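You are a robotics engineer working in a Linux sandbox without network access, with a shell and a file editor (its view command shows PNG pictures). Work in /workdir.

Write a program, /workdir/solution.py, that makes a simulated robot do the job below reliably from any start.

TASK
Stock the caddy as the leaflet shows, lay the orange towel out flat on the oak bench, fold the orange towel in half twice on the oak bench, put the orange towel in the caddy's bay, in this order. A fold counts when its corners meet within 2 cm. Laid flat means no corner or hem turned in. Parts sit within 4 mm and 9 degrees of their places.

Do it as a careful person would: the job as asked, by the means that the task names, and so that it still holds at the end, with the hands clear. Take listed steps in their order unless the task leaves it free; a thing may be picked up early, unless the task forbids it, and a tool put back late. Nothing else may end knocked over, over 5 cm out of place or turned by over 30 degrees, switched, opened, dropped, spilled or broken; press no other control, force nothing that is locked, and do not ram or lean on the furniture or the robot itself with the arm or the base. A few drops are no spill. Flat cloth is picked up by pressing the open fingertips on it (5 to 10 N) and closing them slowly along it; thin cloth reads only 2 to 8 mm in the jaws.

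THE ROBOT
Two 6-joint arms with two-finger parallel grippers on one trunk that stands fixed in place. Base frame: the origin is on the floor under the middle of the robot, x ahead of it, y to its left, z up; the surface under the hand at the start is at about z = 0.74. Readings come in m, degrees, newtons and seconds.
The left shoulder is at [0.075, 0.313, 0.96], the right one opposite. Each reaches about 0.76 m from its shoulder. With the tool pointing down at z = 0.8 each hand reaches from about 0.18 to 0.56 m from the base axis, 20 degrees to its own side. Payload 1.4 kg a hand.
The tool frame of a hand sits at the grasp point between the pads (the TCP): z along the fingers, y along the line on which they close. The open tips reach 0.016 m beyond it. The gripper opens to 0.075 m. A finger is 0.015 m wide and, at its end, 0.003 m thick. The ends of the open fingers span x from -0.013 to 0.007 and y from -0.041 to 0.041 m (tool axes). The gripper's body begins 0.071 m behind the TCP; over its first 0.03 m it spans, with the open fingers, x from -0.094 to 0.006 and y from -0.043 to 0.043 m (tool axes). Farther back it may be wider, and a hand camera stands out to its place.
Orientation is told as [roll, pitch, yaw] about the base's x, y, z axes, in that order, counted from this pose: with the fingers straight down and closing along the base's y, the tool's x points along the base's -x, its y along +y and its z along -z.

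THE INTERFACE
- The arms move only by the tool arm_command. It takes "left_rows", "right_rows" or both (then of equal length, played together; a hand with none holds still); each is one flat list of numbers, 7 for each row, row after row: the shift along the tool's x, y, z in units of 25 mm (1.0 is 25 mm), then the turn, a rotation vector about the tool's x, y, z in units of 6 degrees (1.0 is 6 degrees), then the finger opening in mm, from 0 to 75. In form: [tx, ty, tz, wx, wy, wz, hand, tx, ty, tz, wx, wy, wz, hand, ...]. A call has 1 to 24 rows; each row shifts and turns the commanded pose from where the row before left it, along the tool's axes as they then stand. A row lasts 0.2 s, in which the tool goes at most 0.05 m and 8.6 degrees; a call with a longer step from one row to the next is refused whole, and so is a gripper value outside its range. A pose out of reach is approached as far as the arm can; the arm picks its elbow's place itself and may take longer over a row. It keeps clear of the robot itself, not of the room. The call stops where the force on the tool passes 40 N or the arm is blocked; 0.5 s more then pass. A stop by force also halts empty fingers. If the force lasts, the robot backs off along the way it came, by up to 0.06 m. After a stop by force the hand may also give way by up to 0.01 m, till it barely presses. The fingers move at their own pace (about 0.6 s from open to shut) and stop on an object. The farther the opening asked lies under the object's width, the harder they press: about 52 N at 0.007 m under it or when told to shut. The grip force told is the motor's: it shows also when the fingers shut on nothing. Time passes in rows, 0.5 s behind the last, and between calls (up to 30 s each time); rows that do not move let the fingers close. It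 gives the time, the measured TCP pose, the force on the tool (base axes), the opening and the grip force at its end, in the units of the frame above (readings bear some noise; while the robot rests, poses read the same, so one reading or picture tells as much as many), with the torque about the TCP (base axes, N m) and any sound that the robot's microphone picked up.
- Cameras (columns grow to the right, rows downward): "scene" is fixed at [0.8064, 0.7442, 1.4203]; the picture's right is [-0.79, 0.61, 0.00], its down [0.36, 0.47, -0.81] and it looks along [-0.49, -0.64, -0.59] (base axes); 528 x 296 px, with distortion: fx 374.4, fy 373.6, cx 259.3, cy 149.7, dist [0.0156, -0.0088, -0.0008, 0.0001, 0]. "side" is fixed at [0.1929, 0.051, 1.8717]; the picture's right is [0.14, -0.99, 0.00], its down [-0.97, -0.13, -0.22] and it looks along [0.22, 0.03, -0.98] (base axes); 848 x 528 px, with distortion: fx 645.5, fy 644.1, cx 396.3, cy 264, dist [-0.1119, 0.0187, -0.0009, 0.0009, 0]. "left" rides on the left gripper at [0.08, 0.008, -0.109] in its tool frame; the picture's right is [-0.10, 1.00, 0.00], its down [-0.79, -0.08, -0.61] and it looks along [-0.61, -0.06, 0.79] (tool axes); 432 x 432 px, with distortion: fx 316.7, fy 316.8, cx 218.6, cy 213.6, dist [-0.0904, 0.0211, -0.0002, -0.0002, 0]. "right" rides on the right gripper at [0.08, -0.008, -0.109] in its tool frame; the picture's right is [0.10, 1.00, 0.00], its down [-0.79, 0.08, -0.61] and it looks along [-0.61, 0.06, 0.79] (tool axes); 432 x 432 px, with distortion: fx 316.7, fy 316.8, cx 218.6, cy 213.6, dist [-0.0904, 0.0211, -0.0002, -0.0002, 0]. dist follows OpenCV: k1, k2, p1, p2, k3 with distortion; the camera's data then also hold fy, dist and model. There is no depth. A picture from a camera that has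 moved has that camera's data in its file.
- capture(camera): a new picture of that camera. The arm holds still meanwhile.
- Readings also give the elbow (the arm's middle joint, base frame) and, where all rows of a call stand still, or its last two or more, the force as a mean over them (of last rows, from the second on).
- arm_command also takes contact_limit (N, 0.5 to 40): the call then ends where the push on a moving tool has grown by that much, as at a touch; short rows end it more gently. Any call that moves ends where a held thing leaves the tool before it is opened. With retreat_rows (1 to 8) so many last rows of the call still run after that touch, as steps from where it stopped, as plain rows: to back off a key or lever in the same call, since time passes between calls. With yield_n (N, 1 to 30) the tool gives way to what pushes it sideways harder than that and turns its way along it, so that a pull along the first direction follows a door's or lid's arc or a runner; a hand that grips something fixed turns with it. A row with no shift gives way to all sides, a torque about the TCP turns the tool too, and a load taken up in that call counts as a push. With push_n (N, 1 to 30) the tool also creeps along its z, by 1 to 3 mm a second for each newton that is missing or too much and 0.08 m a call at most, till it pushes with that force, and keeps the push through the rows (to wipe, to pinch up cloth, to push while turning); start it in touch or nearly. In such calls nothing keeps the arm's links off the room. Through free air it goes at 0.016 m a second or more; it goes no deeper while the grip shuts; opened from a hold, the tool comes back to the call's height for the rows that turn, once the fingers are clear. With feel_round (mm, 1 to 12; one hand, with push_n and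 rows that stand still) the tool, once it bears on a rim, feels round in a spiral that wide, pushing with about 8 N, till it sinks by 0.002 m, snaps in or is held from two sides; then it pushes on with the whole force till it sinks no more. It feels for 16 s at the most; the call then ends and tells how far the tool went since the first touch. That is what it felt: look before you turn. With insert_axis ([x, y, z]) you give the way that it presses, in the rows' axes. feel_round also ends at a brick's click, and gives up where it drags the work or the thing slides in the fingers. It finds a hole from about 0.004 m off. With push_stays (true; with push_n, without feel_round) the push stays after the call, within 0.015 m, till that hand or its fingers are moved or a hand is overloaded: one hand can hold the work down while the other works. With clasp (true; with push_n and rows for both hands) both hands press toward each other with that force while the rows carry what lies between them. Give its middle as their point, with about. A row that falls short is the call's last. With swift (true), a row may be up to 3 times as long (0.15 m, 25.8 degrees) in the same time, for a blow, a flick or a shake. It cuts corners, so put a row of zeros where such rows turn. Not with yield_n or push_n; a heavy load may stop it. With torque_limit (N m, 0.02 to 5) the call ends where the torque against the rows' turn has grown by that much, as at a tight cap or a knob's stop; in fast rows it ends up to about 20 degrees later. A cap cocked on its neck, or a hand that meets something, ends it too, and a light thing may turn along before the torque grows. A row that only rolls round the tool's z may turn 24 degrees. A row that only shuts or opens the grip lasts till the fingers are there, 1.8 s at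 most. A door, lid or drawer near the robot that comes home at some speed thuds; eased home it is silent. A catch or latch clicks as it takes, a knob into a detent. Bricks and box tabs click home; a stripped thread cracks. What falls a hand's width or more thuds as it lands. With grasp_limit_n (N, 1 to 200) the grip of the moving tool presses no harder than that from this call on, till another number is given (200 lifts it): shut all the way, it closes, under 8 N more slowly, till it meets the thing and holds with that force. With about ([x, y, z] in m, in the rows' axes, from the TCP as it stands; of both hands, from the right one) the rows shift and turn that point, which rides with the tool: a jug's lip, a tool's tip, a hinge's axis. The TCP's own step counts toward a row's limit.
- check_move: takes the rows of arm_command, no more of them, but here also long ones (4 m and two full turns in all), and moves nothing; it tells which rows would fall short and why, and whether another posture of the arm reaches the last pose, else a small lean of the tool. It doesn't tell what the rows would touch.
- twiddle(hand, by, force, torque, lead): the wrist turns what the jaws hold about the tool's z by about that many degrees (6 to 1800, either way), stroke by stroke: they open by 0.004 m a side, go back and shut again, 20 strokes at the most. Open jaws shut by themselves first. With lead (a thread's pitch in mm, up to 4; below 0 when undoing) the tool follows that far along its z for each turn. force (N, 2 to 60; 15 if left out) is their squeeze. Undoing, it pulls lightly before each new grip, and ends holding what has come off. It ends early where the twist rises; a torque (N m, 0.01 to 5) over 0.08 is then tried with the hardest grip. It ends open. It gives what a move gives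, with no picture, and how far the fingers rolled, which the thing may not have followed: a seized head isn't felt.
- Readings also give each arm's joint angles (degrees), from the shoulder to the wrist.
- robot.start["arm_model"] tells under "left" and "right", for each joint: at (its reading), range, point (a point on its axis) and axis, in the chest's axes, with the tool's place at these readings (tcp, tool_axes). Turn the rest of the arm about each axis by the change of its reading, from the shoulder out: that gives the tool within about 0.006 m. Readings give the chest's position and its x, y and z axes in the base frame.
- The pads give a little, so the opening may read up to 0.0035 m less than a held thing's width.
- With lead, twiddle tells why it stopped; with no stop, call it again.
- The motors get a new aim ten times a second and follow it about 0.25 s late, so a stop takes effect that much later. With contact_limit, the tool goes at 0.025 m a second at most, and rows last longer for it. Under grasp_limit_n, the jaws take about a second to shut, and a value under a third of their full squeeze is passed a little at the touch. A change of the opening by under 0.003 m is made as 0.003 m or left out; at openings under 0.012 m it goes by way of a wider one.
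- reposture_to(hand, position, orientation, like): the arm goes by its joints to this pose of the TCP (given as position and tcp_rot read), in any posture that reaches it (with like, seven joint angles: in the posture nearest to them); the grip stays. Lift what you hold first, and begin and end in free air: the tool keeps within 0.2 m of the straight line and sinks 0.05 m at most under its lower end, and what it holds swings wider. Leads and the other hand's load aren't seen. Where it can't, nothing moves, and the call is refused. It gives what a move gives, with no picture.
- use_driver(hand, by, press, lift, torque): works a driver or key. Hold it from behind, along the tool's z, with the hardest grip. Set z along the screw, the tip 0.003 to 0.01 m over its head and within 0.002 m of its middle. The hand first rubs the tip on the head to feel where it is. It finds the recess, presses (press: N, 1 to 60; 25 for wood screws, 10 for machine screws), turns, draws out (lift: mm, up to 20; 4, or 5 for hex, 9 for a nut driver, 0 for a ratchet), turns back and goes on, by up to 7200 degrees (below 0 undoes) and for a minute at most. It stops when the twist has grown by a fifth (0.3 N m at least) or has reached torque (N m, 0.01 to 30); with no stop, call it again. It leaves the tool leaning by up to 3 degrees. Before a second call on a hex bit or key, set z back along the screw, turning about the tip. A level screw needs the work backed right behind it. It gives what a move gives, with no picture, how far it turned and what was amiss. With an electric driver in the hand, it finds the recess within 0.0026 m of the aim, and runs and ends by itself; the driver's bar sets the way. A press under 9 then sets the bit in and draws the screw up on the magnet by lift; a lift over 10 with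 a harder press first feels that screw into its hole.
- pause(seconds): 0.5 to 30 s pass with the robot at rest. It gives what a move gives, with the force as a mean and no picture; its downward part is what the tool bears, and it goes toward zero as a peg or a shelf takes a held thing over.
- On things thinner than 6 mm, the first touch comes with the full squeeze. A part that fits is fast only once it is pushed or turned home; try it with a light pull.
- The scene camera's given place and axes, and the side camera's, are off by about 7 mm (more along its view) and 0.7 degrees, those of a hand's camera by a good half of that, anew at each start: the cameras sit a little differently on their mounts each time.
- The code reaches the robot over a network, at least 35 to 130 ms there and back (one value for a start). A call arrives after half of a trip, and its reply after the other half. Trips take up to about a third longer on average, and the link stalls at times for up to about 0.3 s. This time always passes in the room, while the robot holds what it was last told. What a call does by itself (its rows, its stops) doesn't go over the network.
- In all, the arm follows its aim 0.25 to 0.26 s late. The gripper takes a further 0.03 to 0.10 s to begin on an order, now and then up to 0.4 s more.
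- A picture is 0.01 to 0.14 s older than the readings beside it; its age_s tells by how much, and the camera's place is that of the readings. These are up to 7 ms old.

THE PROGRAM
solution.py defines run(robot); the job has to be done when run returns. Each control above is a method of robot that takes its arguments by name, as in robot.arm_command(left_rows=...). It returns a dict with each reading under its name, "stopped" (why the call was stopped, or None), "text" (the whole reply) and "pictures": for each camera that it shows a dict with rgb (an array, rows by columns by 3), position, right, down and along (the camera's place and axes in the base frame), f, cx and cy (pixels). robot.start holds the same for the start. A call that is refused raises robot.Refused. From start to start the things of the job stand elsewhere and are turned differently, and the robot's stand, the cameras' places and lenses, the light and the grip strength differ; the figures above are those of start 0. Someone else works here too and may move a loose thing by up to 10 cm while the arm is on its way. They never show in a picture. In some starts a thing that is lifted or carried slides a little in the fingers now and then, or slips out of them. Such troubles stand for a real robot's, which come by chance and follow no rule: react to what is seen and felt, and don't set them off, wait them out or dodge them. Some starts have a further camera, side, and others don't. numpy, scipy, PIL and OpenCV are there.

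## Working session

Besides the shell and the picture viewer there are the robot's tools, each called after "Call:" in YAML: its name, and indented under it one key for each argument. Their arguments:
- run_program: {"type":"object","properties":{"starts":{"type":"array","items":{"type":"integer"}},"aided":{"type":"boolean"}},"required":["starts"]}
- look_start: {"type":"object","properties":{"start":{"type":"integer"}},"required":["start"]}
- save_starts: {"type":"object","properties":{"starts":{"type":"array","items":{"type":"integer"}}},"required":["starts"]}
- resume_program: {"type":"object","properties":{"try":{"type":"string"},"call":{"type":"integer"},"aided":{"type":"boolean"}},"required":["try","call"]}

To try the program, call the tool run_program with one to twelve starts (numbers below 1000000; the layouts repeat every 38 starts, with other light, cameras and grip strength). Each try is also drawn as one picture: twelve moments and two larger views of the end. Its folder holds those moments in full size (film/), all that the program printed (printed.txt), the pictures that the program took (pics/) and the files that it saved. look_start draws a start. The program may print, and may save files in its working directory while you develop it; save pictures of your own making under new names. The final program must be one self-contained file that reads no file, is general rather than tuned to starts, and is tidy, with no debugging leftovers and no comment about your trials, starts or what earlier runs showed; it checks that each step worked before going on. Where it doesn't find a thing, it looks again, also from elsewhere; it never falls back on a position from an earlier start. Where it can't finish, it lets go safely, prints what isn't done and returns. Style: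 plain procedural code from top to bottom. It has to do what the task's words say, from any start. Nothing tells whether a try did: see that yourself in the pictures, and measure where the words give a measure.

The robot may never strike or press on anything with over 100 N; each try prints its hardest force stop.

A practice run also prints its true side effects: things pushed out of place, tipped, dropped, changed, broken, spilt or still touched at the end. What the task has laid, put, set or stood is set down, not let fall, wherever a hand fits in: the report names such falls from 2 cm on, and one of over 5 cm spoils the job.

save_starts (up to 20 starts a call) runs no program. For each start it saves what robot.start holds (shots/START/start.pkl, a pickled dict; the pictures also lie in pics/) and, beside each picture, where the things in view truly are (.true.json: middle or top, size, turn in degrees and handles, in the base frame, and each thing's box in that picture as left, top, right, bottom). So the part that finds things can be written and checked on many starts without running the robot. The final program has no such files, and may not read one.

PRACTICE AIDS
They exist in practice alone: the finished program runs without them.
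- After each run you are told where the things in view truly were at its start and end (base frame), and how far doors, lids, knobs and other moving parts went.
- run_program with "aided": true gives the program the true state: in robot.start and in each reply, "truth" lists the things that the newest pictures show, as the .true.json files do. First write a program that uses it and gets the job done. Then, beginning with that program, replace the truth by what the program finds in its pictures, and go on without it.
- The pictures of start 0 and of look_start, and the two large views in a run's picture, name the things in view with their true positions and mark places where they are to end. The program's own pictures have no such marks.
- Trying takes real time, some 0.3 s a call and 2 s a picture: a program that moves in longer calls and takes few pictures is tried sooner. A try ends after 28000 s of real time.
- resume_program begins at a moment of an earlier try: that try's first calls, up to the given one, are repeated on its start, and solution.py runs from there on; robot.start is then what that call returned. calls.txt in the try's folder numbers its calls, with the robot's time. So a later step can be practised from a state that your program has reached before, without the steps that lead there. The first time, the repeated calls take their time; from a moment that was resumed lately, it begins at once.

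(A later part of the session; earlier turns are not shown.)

```bash
cd /workdir && wc -l src/*.py prof.py && cat src/job.py && cat src/dev.py
```

```text
    77 src/bench.py
   175 src/cal.py
    43 src/cam.py
    62 src/dev.py
    56 src/devmore.py
    63 src/devmotion.py
   161 src/job.py
    97 src/kin.py
   375 src/move.py
    54 src/see.py
   231 src/see2.py
   419 src/stock.py
   202 src/survey.py
   973 src/towel.py
     7 prof.py
  2995 total


# ---------------------------------------------------------------- the job

TOWEL_STEPS = ["lay the towel flat", "fold the towel twice", "put the towel in the bay"]


def slack():
    """How much is added to the measures that a fold has to meet, once the time is running out."""
    return float(np.interp(time_left(), (0, 0.12, 0.4), (0.012, 0.002, 0)))


def see_caddy():
    """Finds the caddy anew."""
    park("left")
    for turn, tilt in ((0, 10), (45, 10)):
        view = look_at("right", np.mean([hole_of(name) for name in SUPPLIES], axis=0), turn, tilt, 0.3)
        seen = view and spot(view, "caddy")
        log('caddy', truth_of(seen) if seen else None)  #dev
        if seen:
            record(view, seen, 0.008)
            return True
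    return look_for("caddy")


def see_layers(layers):
    return see_towel(BENCH_Z + layers * PLY / 1.5)


def fold_to_strip(cloth):
    """Folds the flat towel once. Gives it as it is then seen and where its lower corners lie, or None."""
    for misses in range(4):
        under = fold_once(cloth, misses)
        cloth = see_layers(2 if under else 1)
        if under and cloth:
            return cloth, under
        if not cloth or not is_flat(cloth):
            break
    return None


def fold_to_packet(cloth, under):
    """Checks the first fold at both ends, and makes the second. Gives what fold_again gives."""
    for misses in range(4):
        if not cloth or not is_strip(cloth):
            break
        corners = {hand: see_corners(hand, cloth, heading(way), BENCH_Z + 2 * PLY) for hand, way in (("right", -90), ("left", 180))}
        if not all(corners.values()):
            break
        corners = {hand: seen + [under[hand]] * (not misses) for hand, seen in corners.items()}
        log('STRIP', [round(1000 * spread(c), 1) for c in corners.values()], {h[0]: (u[:2] * 1000).round(1).tolist() for h, u in under.items()})  #dev
        if spread(corners["right"]) > 0.017 + slack() or spread(corners["left"]) > 0.022 + slack():
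            break
        if lower := fold_again(cloth, corners, misses):
            return lower
        cloth = see_layers(2)
    return None


def corners_apart(cloth, floor, under=()):
    """How far apart the corners of the twice folded towel show, counting those known to lie under it. The rounded hems add about 3 mm to that."""
    corners = cloth and is_packet(cloth) and see_corners("right", cloth, state["hems"], floor + 4 * PLY)
    log('PACKET', round(1000 * spread(corners + list(under)), 1) if corners else 99, [(u[:2] * 1000).round(1) for u in under], bool(corners))  #dev
    return spread(corners + list(under)) if corners else math.inf


def stow_towel(cloth):
    """Puts the folded towel into the bay. Gives how far apart its corners then show, which is endless if it doesn't lie there."""
    for attempt in range(6):
        see_caddy()
        if not attempt and hem_options(cloth)[0][0][0] < 2:
            shove(cloth)
        elif stow(cloth, attempt):
            cloth = see_stowed()
            snap('end', ('scene',))  #dev
            return corners_apart(cloth, CADDY_FLOOR) if cloth and in_bay(cloth) else math.inf
        cloth = see_layers(4)
        if corners_apart(cloth, BENCH_Z) > 0.022 + slack():
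            break
    return math.inf


def do_towel(middle, ahead, undone):
    """Lays the towel flat, folds it and stows it. False if it has to be begun anew."""
    cloth = lay_flat(middle, ahead)
    mark('laid')  #dev
    if not cloth:
        return False
    del undone[0]
    strip = fold_to_strip(cloth)
    under = strip and fold_to_packet(*strip)
    cloth = under and see_layers(4)
    if not cloth or corners_apart(cloth, BENCH_Z, under) > 0.02 + slack():
        return False
    del undone[0]
    off = stow_towel(cloth)
    if off < math.inf:
        undone[:] = ["keep the towel's corners within 2 cm"] if off > 0.0235 else []
    return off < 0.0235 + slack()


def do_job(undone):
    """Does the steps in their order, and strikes each from the list when it is seen to be done."""
    if not survey():
        return
    log('survey', layout(), {n: truth_of(t) for n, t in state['things'].items() if n in PROFILES or n == 'caddy'}, state.get('front'))  #dev
    for name in SUPPLIES:
        state['busy'] = name  #dev
        if not (stock(name) or not any(holding(hand) for hand in OTHER) and stock(name)):
            return
        log('STOCK', name, True, true_miss(name))  #dev
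        del undone[0]
    mark('stocked')  #dev
    set_grip(OTHER, 0.075, grasp_limit_n=200)
    see_caddy()
    middle, ahead = make_room()
    mark('room')  #dev
    for _ in range(20):
        undone[:] = TOWEL_STEPS
        if do_towel(middle, ahead, undone) or not time_left():
            break
        log('ROUND', undone)  #dev
    log('ROUND', undone or None)  #dev


def let_go_safely():
    """Sets down what the hands still hold, and takes them away."""
    for hand in OTHER:
        if holding(hand):
            put_aside(hand)
        if holding(hand):
            lower(hand, level_at(foot_now(hand)))
            let_go(hand, UP)
    pinching = [hand for hand in OTHER if not state["held"][hand] and state["grip"][hand] == 0]
    if pinching:
        put_down(pinching)
    for hand in OTHER:
        park(hand)


def return_tray(undone):
    """Slides the tray back if it was moved aside."""
    if "tray home" in state:
        undone.append("slide the tray back")
        see_tray()
        if slide_tray(state["tray home"]):
            undone.pop()
        park("left")


def run(robot):
    undone = ["stock the %s supply" % name for name in SUPPLIES] + TOWEL_STEPS
    begin(robot)
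    for part in (lambda: do_job(undone), let_go_safely, lambda: return_tray(undone)):
        try:
            part()
        except Exception as error:
            log(traceback.format_exc())  #dev
            if isinstance(error, TimeoutError): state['capped'] = True  #dev
            print("stopped:", repr(error))
    print("not done: " + ", ".join(undone) if undone else "done")


import pickle, time, traceback
LOG = []
NM = dict(blue='blue screen spray', red='red air blower', white='white swab tube', yellow='yellow key brush', green='green gel tub', purple='purple lube bottle', pink='pink keycap puller', caddy='grey cleaning caddy', towel='orange towel', tray='beige supplies tray')
TRUTH = {}
np.set_printoptions(suppress=True, legacy='1.25', linewidth=300)
def log(*a):
    with open('log.txt', 'a') as f: print('%d' % state.get('reply', {}).get('time', 0), '#%d' % len(LOG), *a, file=f)
def extra():
    return ' | '.join(l[:260] for l in state['reply']['text'].split('\n') if not l.startswith(('left_', 'right_', 'time', 'chest', 'left joint', 'right joint', 'stopped')) and l.strip() and 'truth' not in l[:20])
def keep(view, reply):
    for t in reply.get('truth') or []:
        o = TRUTH.get(t['name'])
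        if o and 'centre' in t and 'centre' in o and np.linalg.norm(np.subtract(t['centre'], o['centre'])) > 0.008 and t['name'] != NM.get(state.get('busy')):
            log('MOVED', t['name'], o['centre'], t['centre'], t.get('tilt'))
        TRUTH[t['name']] = t
    LOG.append(dict({k: view[k] for k in ('K', 'dist', 't', 'R', 'hand', 'joints', 'opening', 'tool')}, png=cv2.imencode('.png', view['rgb'])[1], truth=reply.get('truth'),
                    held=state['held'][view['hand']], things={n: {k: v for k, v in t.items()} for n, t in state['things'].items()}, unknowns=dict(state['unknowns'])))
def truth_of(t):
    T = TRUTH.get(NM[t['name']])
    o = 'm%.2f n%d ' % (t['match'], len(t['edges'][0])) if 'match' in t else ''
    if not T: return o + str(np.round(t['at'], 3))
    c = t['at'] + (t['axes'][:, 2] * HEIGHTS[t['name']] / 2 if t['name'] in HEIGHTS else -0.014 * UP)
    return o + 'err' + str(np.round((c - T['centre']) * 1000, 1)) + ' tilt %s' % T.get('tilt')
def true_miss(name):
    T, C = TRUTH.get(NM[name]), TRUTH.get(NM['caddy'])
    if not T or not C: return ''
    h = np.array(C['centre']) + rot(UP * np.radians(C['yaw'])) @ [RINGS[name][0], RINGS[name][1], 0.014 + HEIGHTS[name] / 2]
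    return 'miss' + str(np.round((T['centre'] - h) * 1000, 1)) + ' tilt %s' % T.get('tilt')
def save():
    pickle.dump(dict(log=LOG, snaps=SNAPS, cloths=CLOTHS, state={k: v for k, v in state.items() if k not in ('robot', 'reply')}), open('log.pkl', 'wb'))
def mark(name):
    state['reply'] = state['robot'].arm_command(left_rows=STILL + [state['grip']['left']])
    log('MARK', name, state['reply']['time'])
    pickle.dump({k: v for k, v in state.items() if k not in ('robot',)} | dict(reply={k: v for k, v in state['reply'].items() if k != 'pictures'}), open(name + '.pkl', 'wb'))
LAYOUTS = {0: [0.407, -0.29], 1: [0.46, -0.345], 2: [0.507, -0.415], 3: [0.332, -0.326], 4: [0.535, -0.339], 5: [0.473, -0.293], 6: [0.451, -0.374], 7: [0.446, -0.377], 8: [0.414, -0.446], 9: [0.554, -0.425], 10: [0.499, -0.39], 11: [0.321, -0.293], 12: [0.472, -0.315], 13: [0.524, -0.368], 14: [0.444, -0.334], 15: [0.419, -0.312], 16: [0.461, -0.405], 17: [0.462, -0.335], 18: [0.511, -0.36], 19: [0.46, -0.437], 20: [0.478, -0.295], 21: [0.419, -0.318], 22: [0.439, -0.261], 23: [0.428, -0.438], 24: [0.416, -0.301], 25: [0.391, -0.383], 26: [0.465, -0.442], 27: [0.451, -0.306], 28: [0.369, -0.373], 29: [0.449, -0.355], 30: [0.365, -0.455], 31: [0.466, -0.382], 32: [0.475, -0.305], 33: [0.497, -0.355], 34: [0.469, -0.28], 35: [0.455, -0.198], 36: [0.455, -0.452], 37: [0.543, -0.425]}
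def layout():
    c = state['things']['caddy']['at'][:2]
    return min(LAYOUTS, key=lambda i: np.linalg.norm(c - LAYOUTS[i]))
def snap(tag, cams=('side', 'scene')):
    if tag == 'seen' and 'truth' in state['robot'].start and state['reply']['time'] > CAP and 'lay_flat' in [f.name for f in traceback.extract_stack()]: raise TimeoutError('cap')
    if tag in SKIP: return
    for c in cams:
        r = state['robot'].capture(camera=c)
        for t in r.get('truth') or []: TRUTH[t['name']] = t
        SNAPS.append((tag, c, cv2.imencode('.png', r['pictures'][c]['rgb'])[1]))
    T = TRUTH.get(NM['towel'])
    if T: log('TOWEL', tag, (np.array(T['own_corners']) * 1000).round().astype(int).tolist(), T['lies_open'], T['top_z'], {k: v for k, v in T.items() if k not in ('name', 'centre', 'corners', 'own_corners', 'lies_open', 'top_z', 'box')} or '')
SKIP = ('hung', 'lain', 'opened', 'over', 'low', 'scooped', '1pinched', '2pinched'); SNAPS = []; CLOTHS = []; CAP = 1650
def true_corners():
    T = TRUTH.get(NM['towel'])
    return 'true%s' % (np.array(T['own_corners']) * 1000).round().astype(int).tolist() if T else ''
job = run
def run(robot):
    t0 = time.time()
    try:
        job(robot)
    except Exception:
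        log(traceback.format_exc()); print('CRASH')
    log('END real', round(time.time() - t0), 'cpu', round(time.process_time()))
    save()
```

```bash
cd /workdir && cat src/bench.py src/move.py
```

```text
# ---------------------------------------------------------------- the bench, the tray and the leaflet

CELL = 0.004
MAP_X, MAP_Y = np.arange(0.12, 0.92, CELL), np.arange(-0.68, 0.68, CELL)
MAP_POINTS = np.stack(np.broadcast_arrays(MAP_X[:, None], MAP_Y[None, :], BENCH_Z), -1)
TRAY_HALF, TRAY_TOP = np.array([0.135, 0.08]), 0.753
LEAFLET_HALF, LEAFLET_TOP, LEAFLET_SLOPE = 0.21, 0.265, math.radians(63)


def share_of(views, colour, points):
    """For each point the share of views that show this colour there, and the number of views that show the point."""
    hits, seen = 0.0, 0.0
    for view in views:
        pixels = project(view, points)
        clear = sample(view["clear"], pixels) > 0.99
        hits, seen = hits + clear * sample(colour_mask(view, colour), pixels), seen + clear
    return hits / np.maximum(seen, 1), seen


def best_place(views, marks, xs, ys, yaws):
    """The level place and yaw at which marks, rows of (colour, own points, weight), best show their colours."""
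    steps = np.array([xs[1] - xs[0], ys[1] - ys[0], yaws[1] - yaws[0]])
    for _ in range(3):
        places = np.stack(np.meshgrid(xs, ys, yaws, indexing="ij"), -1).reshape(-1, 3)
        turn = np.exp(1j * np.radians(places[:, 2:]))
        score = 0.0
        for colour, own, weight in marks:
            flat = (places[:, :1] + 1j * places[:, 1:2]) + turn * (own[:, 0] + 1j * own[:, 1])
            share, seen = share_of(views, colour, np.stack(np.broadcast_arrays(flat.real, flat.imag, BENCH_Z + own[:, 2]), -1))
            score = score + weight * np.where(seen > 0, share, 0.3).mean(1)
        best = places[np.argmax(score)]
        steps = steps / 2.5
        xs, ys, yaws = (best[k] + steps[k] * np.arange(-3, 4) for k in range(3))
    return {"at": np.array([best[0], best[1], BENCH_Z]), "axes": rot(UP * math.radians(best[2])), "score": float(score.max())}


def rim_points(half, z):
    along = np.linspace(-0.9, 0.9, 7)
    return np.array([[s * half[0], a * half[1], z] for s in (-1, 1) for a in along[1::2]] + [[a * half[0], s * half[1], z] for s in (-1, 1) for a in along])


def find_tray(views, near):
    marks = [("beige", rim_points(TRAY_HALF - 0.014, 0.004), 0.6), ("beige", rim_points(TRAY_HALF - 0.03, 0.004), 0.4),
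             ("beige", rim_points(TRAY_HALF + 0.008, 0.008), -0.6), ("oak", rim_points(TRAY_HALF - 0.003, 0.011), -0.5)]
    span = np.arange(-0.12, 0.121, 0.02)
    tray = best_place(views, marks, near[0] + span, near[1] + span, np.arange(-90, 90, 10.0))
    return tray if tray["score"] > 0.25 else None


def find_leaflet(views):
    """The leaning leaflet, by the middle of its foot edge; its own x points behind it."""
    def face(up, across):
        return np.array([[u * math.cos(LEAFLET_SLOPE), a, u * math.sin(LEAFLET_SLOPE)] for u in up for a in across])

    width = np.linspace(-0.2, 0.2, 11)
    before = np.array([[x, a, 0] for x in (-0.006, -0.025) for a in width])
    marks = [("paper", face((0.006, 0.025), width), 1.0), ("paper", before, -1.0),
             ("paper", face((0.01, 0.04, 0.08), (-0.203, 0.203)), 0.4), ("paper", face((0.005, 0.02), (-0.22, 0.22)), -0.4), ("oak", before, 0.5)]
    leaflet = best_place(views, marks, np.arange(0.44, 0.84, 0.02), np.arange(-0.4, 0.41, 0.04), np.arange(-30, 31, 6.0))
    return leaflet if leaflet["score"] > 0.7 else None


def find_front_edge(views):
    """The x at which the bench begins."""
    oak, seen = share_of(views, "oak", MAP_POINTS[:, np.abs(MAP_Y) < 0.35])
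    rows = np.where(seen > 0, (oak > 0.3) - 0.45, 0.0).mean(1)
    rows[(seen > 0).mean(1) < 0.15] = -0.01
    gains = [rows[k:k + 6].sum() - rows[max(0, k - 6):k].sum() for k in range(len(MAP_X) // 3)]
    return float(MAP_X[np.argmax(gains)])


def find_left_end(views, front):
    """The y up to which the bench is seen to go on."""
    oak, seen = share_of(views, "oak", MAP_POINTS[(MAP_X > front + 0.02) & (MAP_X < front + 0.5)])
    return float(MAP_Y[((oak > 0.5).sum(0) > 0.4 * (seen > 0).sum(0) + 10) | (MAP_Y < 0)].max())


# ---------------------------------------------------------------- moving
# Rows are steps from the commanded pose, which is kept in state["aim"]. Friction holds each joint back by its
# lag, so the aim leads by that much along the way the joint last turned.

LAG = np.array([0.3, 0.8, 0.55, 0.4, 0.35, 0.35])
STIFFNESS = np.radians([80, 80, 80, 10, 10, 10])
BACKLASH = np.array([0.1, 0, 0, 0, 0, 0])
STILL = [0.0] * 6


def read_pose(hand):
    reply = state["reply"]
    return np.array(reply[hand + "_position"]), Rotation.from_euler("xyz", reply[hand + "_tcp_rot"], degrees=True).as_matrix() @ TOOL_DOWN


def joints_now(hand):
    return joints_for(hand, *read_pose(hand)) + state["loose"][hand]


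def tool_now(hand):
    return true_pose(hand, joints_now(hand))


def width_now(hand):
    return state["reply"][hand + "_grip_width"]


def play(rows, **options):
    """Plays rows, a list for each hand; tells why they were stopped, if they were."""
    for first in range(0, len(next(iter(rows.values()))), 24):
        flat = {hand + "_rows": [float(x) for row in part[first:first + 24] for x in row] for hand, part in rows.items()}
        before = {hand: joints_now(hand) for hand in rows}
        state["reply"] = state["robot"].arm_command(**flat, **options)
        for hand in rows:
            state["loose"][hand] = np.clip(before[hand] - joints_for(hand, *read_pose(hand)), -BACKLASH, BACKLASH)
        if state["reply"]["stopped"] or "out of reach" in state["reply"]["text"]:
            for hand in rows:
                state["aim"][hand] = read_pose(hand)
                if re.search(hand + " hand out of reach[^(]*\\([^)]*robot's body", state["reply"]["text"]):
                    state["refused"][hand] += [tool_now(hand)] * (not was_refused(hand, tool_now(hand)))
            return state["reply"]["stopped"] or "out of reach"
    return None


def command(paths, touching=False, opening=None):
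    """Leads each hand through its list of joint readings; the lists are equally long. The fingers go evenly to the opening, if one is given."""
    aims, runs = {}, {}
    for hand, path in paths.items():
        last, way, runs[hand] = joints_now(hand), state["way"][hand], np.zeros(6)
        aims[hand] = [state["aim"][hand]]
        for q in path:
            moving = np.abs(q - last) > 0.06
            turned = np.where(moving, np.sign(q - last), way)
            runs[hand] = np.where(turned == way, runs[hand], 0) + np.abs(q - last) * moving
            way, last = turned, np.where(moving, q, last)
            aims[hand].append(pose_for(hand, q + LAG * way))
        state["way"][hand], state["aim"][hand] = way, aims[hand][-1]
    rows = {hand: [] for hand in paths}
    for k in range(len(path)):
        steps = {hand: (a[k + 1][0] - a[k][0], rotvec(a[k][1].T @ a[k + 1][1])) for hand, a in aims.items()}
        count = max(int(max(np.linalg.norm(shift) / 0.048, np.linalg.norm(turn) / 0.145)) + 1 for shift, turn in steps.values())
        for hand, (shift, turn) in steps.items():
            for part in range(count):
                axes = aims[hand][k][1] @ rot(turn * part / count)
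                rows[hand].append([*(shift @ axes / count / 0.025), *(np.degrees(turn) / count / 6), state["grip"][hand]])
    for hand in paths:
        rows[hand].append(STILL + [state["grip"][hand]])
        if opening is not None:
            rows[hand] = [row[:6] + [1000 * width] for row, width in zip(rows[hand], np.linspace(np.clip(width_now(hand), 0, 0.075), opening, len(rows[hand])))]
            state["grip"][hand] = 1000 * opening
    stopped = play(rows)
    for hand, path in paths.items():
        if not stopped and not touching:
            state["loose"][hand] = np.where(runs[hand] > 0.6, -BACKLASH * state["way"][hand], state["loose"][hand])
            q, aimed = joints_now(hand), joints_for(hand, *state["aim"][hand])
            missed = np.linalg.norm(pose_for(hand, q)[0] - pose_for(hand, path[-1])[0]) > 0.02
            state["aim"][hand] = pose_for(hand, np.where((runs[hand] > 0.4) | missed, q + LAG * state["way"][hand], aimed))
        log('move', hand[0], len(rows[hand]), 't' * touching, np.round(tool_now(hand)[0], 4), np.round((tool_now(hand)[0] - true_pose(hand, path[-1])[0]) * 1000, 1), round(width_now(hand) * 1000, 1), stopped or '', extra())  #dev
    return stopped


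def set_grip(hands, opening, **options):
    for hand in hands:
        state["grip"][hand] = opening * 1000.0
    return play({hand: [STILL + [opening * 1000.0]] for hand in hands}, **options)


def levers(hand, point, q=None):
    """How a point of the tool moves for each degree of each joint."""
    q = joints_now(hand) if q is None else q
    places = np.array([p + R @ point for p, R in (pose_for(hand, q + 0.1 * e) for e in np.eye(7, 6, -1))])
    return (places[1:] - places[0]).T / 0.1


def aim_at(hand, q, count=1):
    """Takes the aim to these joint readings in so many rows. Gives how far the tool went."""
    before, start, rows = joints_now(hand), tool_now(hand)[0], []
    count = max(count, steps_between(state["aim"][hand], pose_for(hand, q), 0.03))
    for between in np.linspace(joints_for(hand, *state["aim"][hand]), q, count + 1)[1:]:
        (p, R), aim = state["aim"][hand], pose_for(hand, between)
        rows.append([*((aim[0] - p) @ R / 0.025), *(np.degrees(rotvec(R.T @ aim[1])) / 6), state["grip"][hand]])
        state["aim"][hand] = aim
    play({hand: rows + [STILL + [state["grip"][hand]]]})
    turned = joints_now(hand) - before
    state["way"][hand] = np.where(np.abs(turned) > 0.08, np.sign(turned), state["way"][hand])
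    log('nudge', hand[0], np.round((tool_now(hand)[0] - start) * 1000, 1), np.round(state['reply'][hand + '_contact_force'], 1), state['reply']['stopped'] or '')  #dev
    return tool_now(hand)[0] - start


def nudge(hand, down, aside=(0, 0, 0)):
    """Lowers the aim by a small step and shifts it with the least turn of the joints. Gives how far the tool went."""
    p, R = state["aim"][hand]
    point = state["held"][hand]["at"] if state["held"][hand] else np.zeros(3)
    return aim_at(hand, joints_for(hand, p - down * UP, R) + np.linalg.pinv(levers(hand, point)) @ aside)


def give_of(hand, point, force, q=None):
    """How far the joints give when the tool's point bears straight down with this force."""
    return -force * np.degrees(levers(hand, point, q)[2]) / STIFFNESS


def bearing_down(hand, point, force):
    """The aim, as joint readings, at which the tool's point bears straight down with this force."""
    turns = give_of(hand, point, force)
    return joints_now(hand) + turns + np.clip(turns, -LAG, LAG)


def press(hand, point, force):
    """Bears down on what the tool's point touches. Gives how far the tool went."""
    return aim_at(hand, bearing_down(hand, point, force), 2)


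def relax(hand):
    """Gives way to the force on the tool, for when the robot has moved the aim by itself."""
    for _ in range(4):
        state["aim"][hand], force = read_pose(hand), np.array(state["reply"][hand + "_contact_force"])
        if np.linalg.norm(force) < 4.5:
            return
        aim_at(hand, joints_for(hand, *read_pose(hand)) + 0.6 * np.degrees(force @ levers(hand, np.zeros(3))) / STIFFNESS, 2)
    state["aim"][hand] = read_pose(hand)


def poses_between(a, b, count):
    turn = rotvec(a[1].T @ b[1])
    return [(a[0] + (b[0] - a[0]) * k / count, a[1] @ rot(turn * k / count)) for k in range(1, count + 1)]


def steps_between(a, b, step):
    return int(max(np.linalg.norm(b[0] - a[0]) / step, np.linalg.norm(rotvec(a[1].T @ b[1])) / 0.12)) + 1


def straight(hand, a, b, step):
    return [read_joints(hand, *pose) for pose in poses_between(a, b, steps_between(a, b, step))]


def by_joints(hand, a, b, step):
    count = int(max(np.abs(b - a).max() / 6.5, np.linalg.norm(pose_for(hand, a)[0] - pose_for(hand, b)[0]) / step)) + 1
    return [a + (b - a) * k / count for k in range(1, count + 1)]


def slide(hand, goal, step=0.02):
    """Moves the tool in a straight line."""
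    return command({hand: straight(hand, tool_now(hand), goal, step)})


def settle(hand, place, within):
    """Corrects the tool's place till it is within so much of the one wanted."""
    for _ in range(6):
        off = place - tool_now(hand)[0]
        if np.linalg.norm(off * [1, 1, 0.6]) < within:
            break
        nudge(hand, 0.0, np.clip(off, -0.004, 0.004))


def look(hand):
    picture = state["robot"].capture(camera=hand)
    view = hand_view(hand, picture["pictures"][hand], width_now(hand))
    view["joints"] = view["joints"] + state["loose"][hand]
    place_view(view)
    keep(view, picture)  #dev
    return view


# ---------------------------------------------------------------- keeping clear

ENVELOPES = {"yellow": [(0.078, 0.012), (0.108, 0.0165)], "white": [(0.086, 0.016)], "red": [(0.074, 0.025), (0.086, 0.017), (0.128, 0.005)],
             "blue": [(0.09, 0.018), (0.128, 0.0105)], "pink": [(0.108, 0.011)], "purple": [(0.055, 0.0135), (0.084, 0.0085)], "green": [(0.056, 0.026)]}
HAND_BALLS = np.array([[-0.044, 0, -0.125, 0.04], [0.088, 0, -0.118, 0.026], [-0.005, 0, -0.003, 0.02]]
                      + [[x, side * y, z, r] for side in (-1, 1) for x, y, z, r in ((-0.045, 0.075, -0.07, 0.03), (-0.06, 0.02, -0.04, 0.022))])
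HAND_HULL = np.array([[x, side * y, z] for side in (-1, 1) for y, z, xs in ((0.065, -0.06, (-0.094, -0.043, 0.008)), (0.065, -0.12, (-0.094, 0.008)), (0.054, -0.022, (-0.055, 0.008)),
                                                                          (0.043, 0.016, (-0.015, 0.008)), (0.006, -0.124, (0.05, 0.1))) for x in xs])
WALL_Y = -0.6


@functools.lru_cache(None)
def gripper_balls(millimetres):
    """The gripper as balls in tool axes, rows of place and radius: first the two blades, then the rest."""
    half, blades = millimetres / 2000.0, []
    for back in np.linspace(0, 0.058, 7):
        low, high = max(-0.09, -0.009 - 1.45 * back), 0.007 - 0.09 * back
        for s in np.linspace(-1, 1, 2 + int((high - low) / 0.016)):
            thick = 0.003 + back * (0.12 + 0.26 * (1 - s * s))
            blades += [[(low + high + s * (high - low)) / 2, side * y, 0.016 - back, 0.0] for side in (-1, 1) for y in (half, half + thick)]
    outer = max(0.046, half + 0.024)
    rest = [[x, y, z, 0.004] for x in (-0.09, -0.067, -0.044, -0.021, 0.002) for y in np.linspace(-outer, outer, 9) for z in (-0.066, -0.097)]
    rest += [[x, y, -0.048, 0.004] for x in (-0.07, -0.044, -0.018) for y in (-outer, -half - 0.014, half + 0.014, outer)]
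    rest += [[-0.044, 0, z, 0.042] for z in (-0.125, -0.16, -0.19)] + [[x, 0, -0.128, 0.009] for x in (0.0, 0.015, 0.03, 0.045, 0.06)]
    return np.array(blades), np.array(rest + [[0.088, 0, -0.118, 0.03]])


def supply_balls(thing):
    angle = np.linspace(0, 2 * math.pi, 8, endpoint=False)
    heights = np.linspace(0, HEIGHTS[thing["name"]], 6)
    radii = [next(r for top, r in ENVELOPES[thing["name"]] if top >= h - 1e-6) for h in heights]
    own = np.array([[r * math.cos(a), r * math.sin(a), h] for h, r in zip(heights, radii) for a in angle])
    return np.column_stack([thing["at"] + own @ thing["axes"].T, np.zeros(len(own))])


def outside(a, b):
    """Distance from a body, given the distances beyond two of its faces that meet squarely."""
    return np.hypot(np.maximum(a, 0), np.maximum(b, 0)) + np.minimum(np.maximum(a, b), 0)


def gap_to_supply(thing, points):
    own = (points - thing["at"]) @ thing["axes"]
    out = np.hypot(own[:, 0], own[:, 1])
    return np.min([outside(out - r, np.maximum(own[:, 2] - top, -own[:, 2])) for top, r in ENVELOPES[thing["name"]]], axis=0)


def gap_to_box(thing, half, top, points):
    own = np.abs((points - thing["at"]) @ thing["axes"])
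    return outside(outside(own[:, 0] - half[0], own[:, 1] - half[1]), points[:, 2] - top)


def gaps(points, without=()):
    """Distance of each point from all that stands about, but for what is named in without."""
    found = [points[:, 1] - WALL_Y, outside(points[:, 0] - 0.14, points[:, 2] - 0.93)]
    if "bench" not in without:
        found.append(points[:, 2] - BENCH_Z)
    for name, thing in state["things"].items():
        if name in without:
            continue
        if name in PROFILES:
            found.append(gap_to_supply(thing, points))
        elif name == "leaflet":
            x, y, z = ((points - thing["at"]) @ thing["axes"]).T
            face = np.max([z * math.cos(LEAFLET_SLOPE) - x * math.sin(LEAFLET_SLOPE), z - LEAFLET_TOP, x - 0.22], axis=0)
            found.append(outside(face, np.abs(y) - LEAFLET_HALF) - 0.006)
        elif name == "caddy":
            in_bay = np.min(BAY_HALF - np.abs(((points - thing["at"]) @ thing["axes"])[:, :2] - BAY_MIDDLE[:2]), axis=1)
            found.append(np.maximum(gap_to_box(thing, CADDY_HALF, CADDY_TOP, points), np.minimum(in_bay, points[:, 2] - CADDY_FLOOR)))
        else:
            half, top = (TRAY_HALF, TRAY_TOP) if name == "tray" else (thing["half"], thing["top"])
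            found.append(gap_to_box(thing, half, top, points))
    return np.min(found, axis=0)


def arm_parts(hand, pose, q):
    """The elbow, the wrist, and the way of the link beyond the wrist."""
    out = heading(q[0])
    upper, link = (math.sin(a) * out + math.cos(a) * UP for a in np.radians([q[1], q[1] + q[2] + q[3]]))
    return ARM_BASE[hand] + SHOULDER_OUT * out + UPPER_ARM * upper, pose[0] - pose[1] @ WRIST_TO_TCP - WRIST_LINK * link, link


def arm_balls(hand, q):
    """The forearm, the wrist's motors and the gripper as a few balls, rows of place and radius."""
    p, R = pose_for(hand, q)
    elbow, wrist, link = arm_parts(hand, (p, R), q)
    hinge = cross(link, heading(q[0] + 90))
    arm = [[*(elbow + part * (wrist - elbow)), 0.05] for part in (0, 0.25, 0.5, 0.75)]
    arm += [[*(wrist + along * link + out * hinge), r] for along, out, r in ((0, 0, 0.055), (0.037, 0.06, 0.035), (0.074, 0.006, 0.036), (0.074, 0.066, 0.038))]
    return np.vstack([arm, np.column_stack([p + HAND_BALLS[:, :3] @ R.T, HAND_BALLS[:, 3]])])


def apart(a, b):
    """The distance between two sets of balls."""
    return float((np.linalg.norm(a[:, None, :3] - b[:, :3], axis=2) - a[:, None, 3] - b[:, 3]).min())


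def to_trunk(pose):
    """How far the hand is from where the robot stops it short of the rail that runs across its front."""
    x, _, z = (pose[0] + HAND_HULL @ pose[1].T).T
    return float(np.minimum(outside(x - 0.161, z - 0.872), outside(x - 0.045, z - 1.0)).min())


def clearance(hand, pose, opening, held=None, without=(), q=None):
    """The least distance of the hand, its forearm and what it holds from anything else."""
    p, R = pose
    balls = np.vstack(gripper_balls(round(opening * 1000)) + ((supply_balls(held),) if held else ()))
    elbow, wrist, _ = arm_parts(hand, pose, joints_for(hand, p, R) if q is None else q)
    points = np.vstack([p + balls[:, :3] @ R.T, wrist + np.linspace(0, 0.8, 5)[:, None] * (elbow - wrist)])
    camera = points[len(balls) - (len(supply_balls(held)) if held else 0) - 1]
    own_arm = np.linalg.norm((camera - ARM_BASE[hand])[:2]) - 0.085
    return min(float((gaps(points, without) - np.append(balls[:, 3], [0.045] * 5)).min()), own_arm, 1.5 * to_trunk(pose))


def was_refused(hand, pose):
    """Whether the robot has stopped the hand short of its own body in much this pose, or above it."""
    return any(np.linalg.norm((pose[0] - p)[:2]) < 0.025 and pose[0][2] < p[2] + 0.004 and np.trace(R.T @ pose[1]) > 2.98 for p, R in state["refused"][hand])


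def within_reach(hand, pose):
    """The degrees that the joints have left in this pose; below zero it can't be taken."""
    return min(joint_margin(read_joints(hand, *pose)), joints_for(hand, *pose)[2] - JOINT_LOW[2] + 6, -1.5 if was_refused(hand, pose) else math.inf)


def raised(hand, pose, z):
    """The pose at height z or above, drawn toward the arm as far as its reach needs."""
    p = np.array([pose[0][0], pose[0][1], max(z, pose[0][2])])
    for _ in range(12):
        if z <= pose[0][2] or within_reach(hand, (p, pose[1])) > 0:
            break
        p = p + 0.015 * unit((ARM_BASE[hand] - p) * [1, 1, 0])
    return p, pose[1]


def travel(hand, goal, without=()):
    """Takes the hand to the goal by the lowest way that keeps clear of everything."""
    start, held = tool_now(hand), state["held"][hand]
    opening, step = max(width_now(hand), state["grip"][hand] / 1000.0), 0.028 if held else 0.04
    ends = [(pose[0], clearance(hand, pose, opening, held, without)) for pose in (start, goal)]
    best, other = None, arm_balls(OTHER[hand], joints_now(OTHER[hand]))
    for lift in np.arange(0, 0.25, 0.03):
        z = min(start[0][2], goal[0][2]) + lift
        up, over = raised(hand, start, z), raised(hand, goal, z)
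        first, second = read_joints(hand, *up), read_joints(hand, *over)
        path = straight(hand, start, up, 0.02) + [first] if z > start[0][2] + 0.005 else []
        path += by_joints(hand, first, second, step)
        path += [second] + straight(hand, over, goal, 0.02) if z > goal[0][2] + 0.005 else [read_joints(hand, *goal)]
        spare = 1.0
        for q in by_halves(path):
            pose = true_pose(hand, q)
            need = min([0.025] + [gap + 0.25 * np.linalg.norm(pose[0] - p) for p, gap in ends]) - 0.003
            spare = min(spare, clearance(hand, pose, opening, held, without, q) - need, (joint_margin(q) + 3) / 500, apart(arm_balls(hand, q), other) - 0.008)
        if best is None or spare > best[0]:
            best = spare, path
        if spare >= 0:
            break
    log('travel', hand[0], round(lift, 2), round(best[0], 3), np.round([e[1] for e in ends], 3))  #dev
    return command({hand: best[1]})


def by_halves(path):
    return path + [(a + b) / 2 for a, b in zip(path, path[1:])]


def park(hand):
    side = np.sign(ARM_BASE[hand][1])
    if side * tool_now(hand)[0][1] < 0.36 or tool_now(hand)[0][2] < 0.93:
        travel(hand, (np.array([0.29, side * 0.39, 0.97]), tool_axes(side * 15, 0)))


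def lookout(hand, target, turn, tilt, distance):
    """A clear pose from which the hand's camera sees the target, near the wanted turn from the arm's way, tilt and distance."""
    place, _ = mount_of(hand)
    yaw, best = bearing(target - ARM_BASE[hand]), None
    options = [(abs(more) + 0.7 * abs(lean) + 200 * farther + 40 * (1 - part), more, lean, farther, part) for more in (0, 10, 20, 30, 40)
               for lean in (0, -12, 12) for farther in (0, 0.04, 0.09, 0.15) for part in (1.0, 0.5)]
    for _, more, lean, farther, part in sorted(options):
        R = tool_axes(yaw + part * turn, tilt + more, lean)
        pose = target - R @ (place + (distance + farther) * unit([-0.38, -0.04 * np.sign(place[1]), 0.92])), R
        if within_reach(hand, pose) > 2 and clearance(hand, pose, state["grip"][hand] / 1000.0, state["held"][hand]) > state["berth"]:
            best = pose
            break
    return best


def look_at(hand, target, turn=0, tilt=0, distance=0.28):
    pose = lookout(hand, np.asarray(target, float), turn, tilt, distance)
    if pose is None:
        return None
    travel(hand, pose)
    return look(hand)
```

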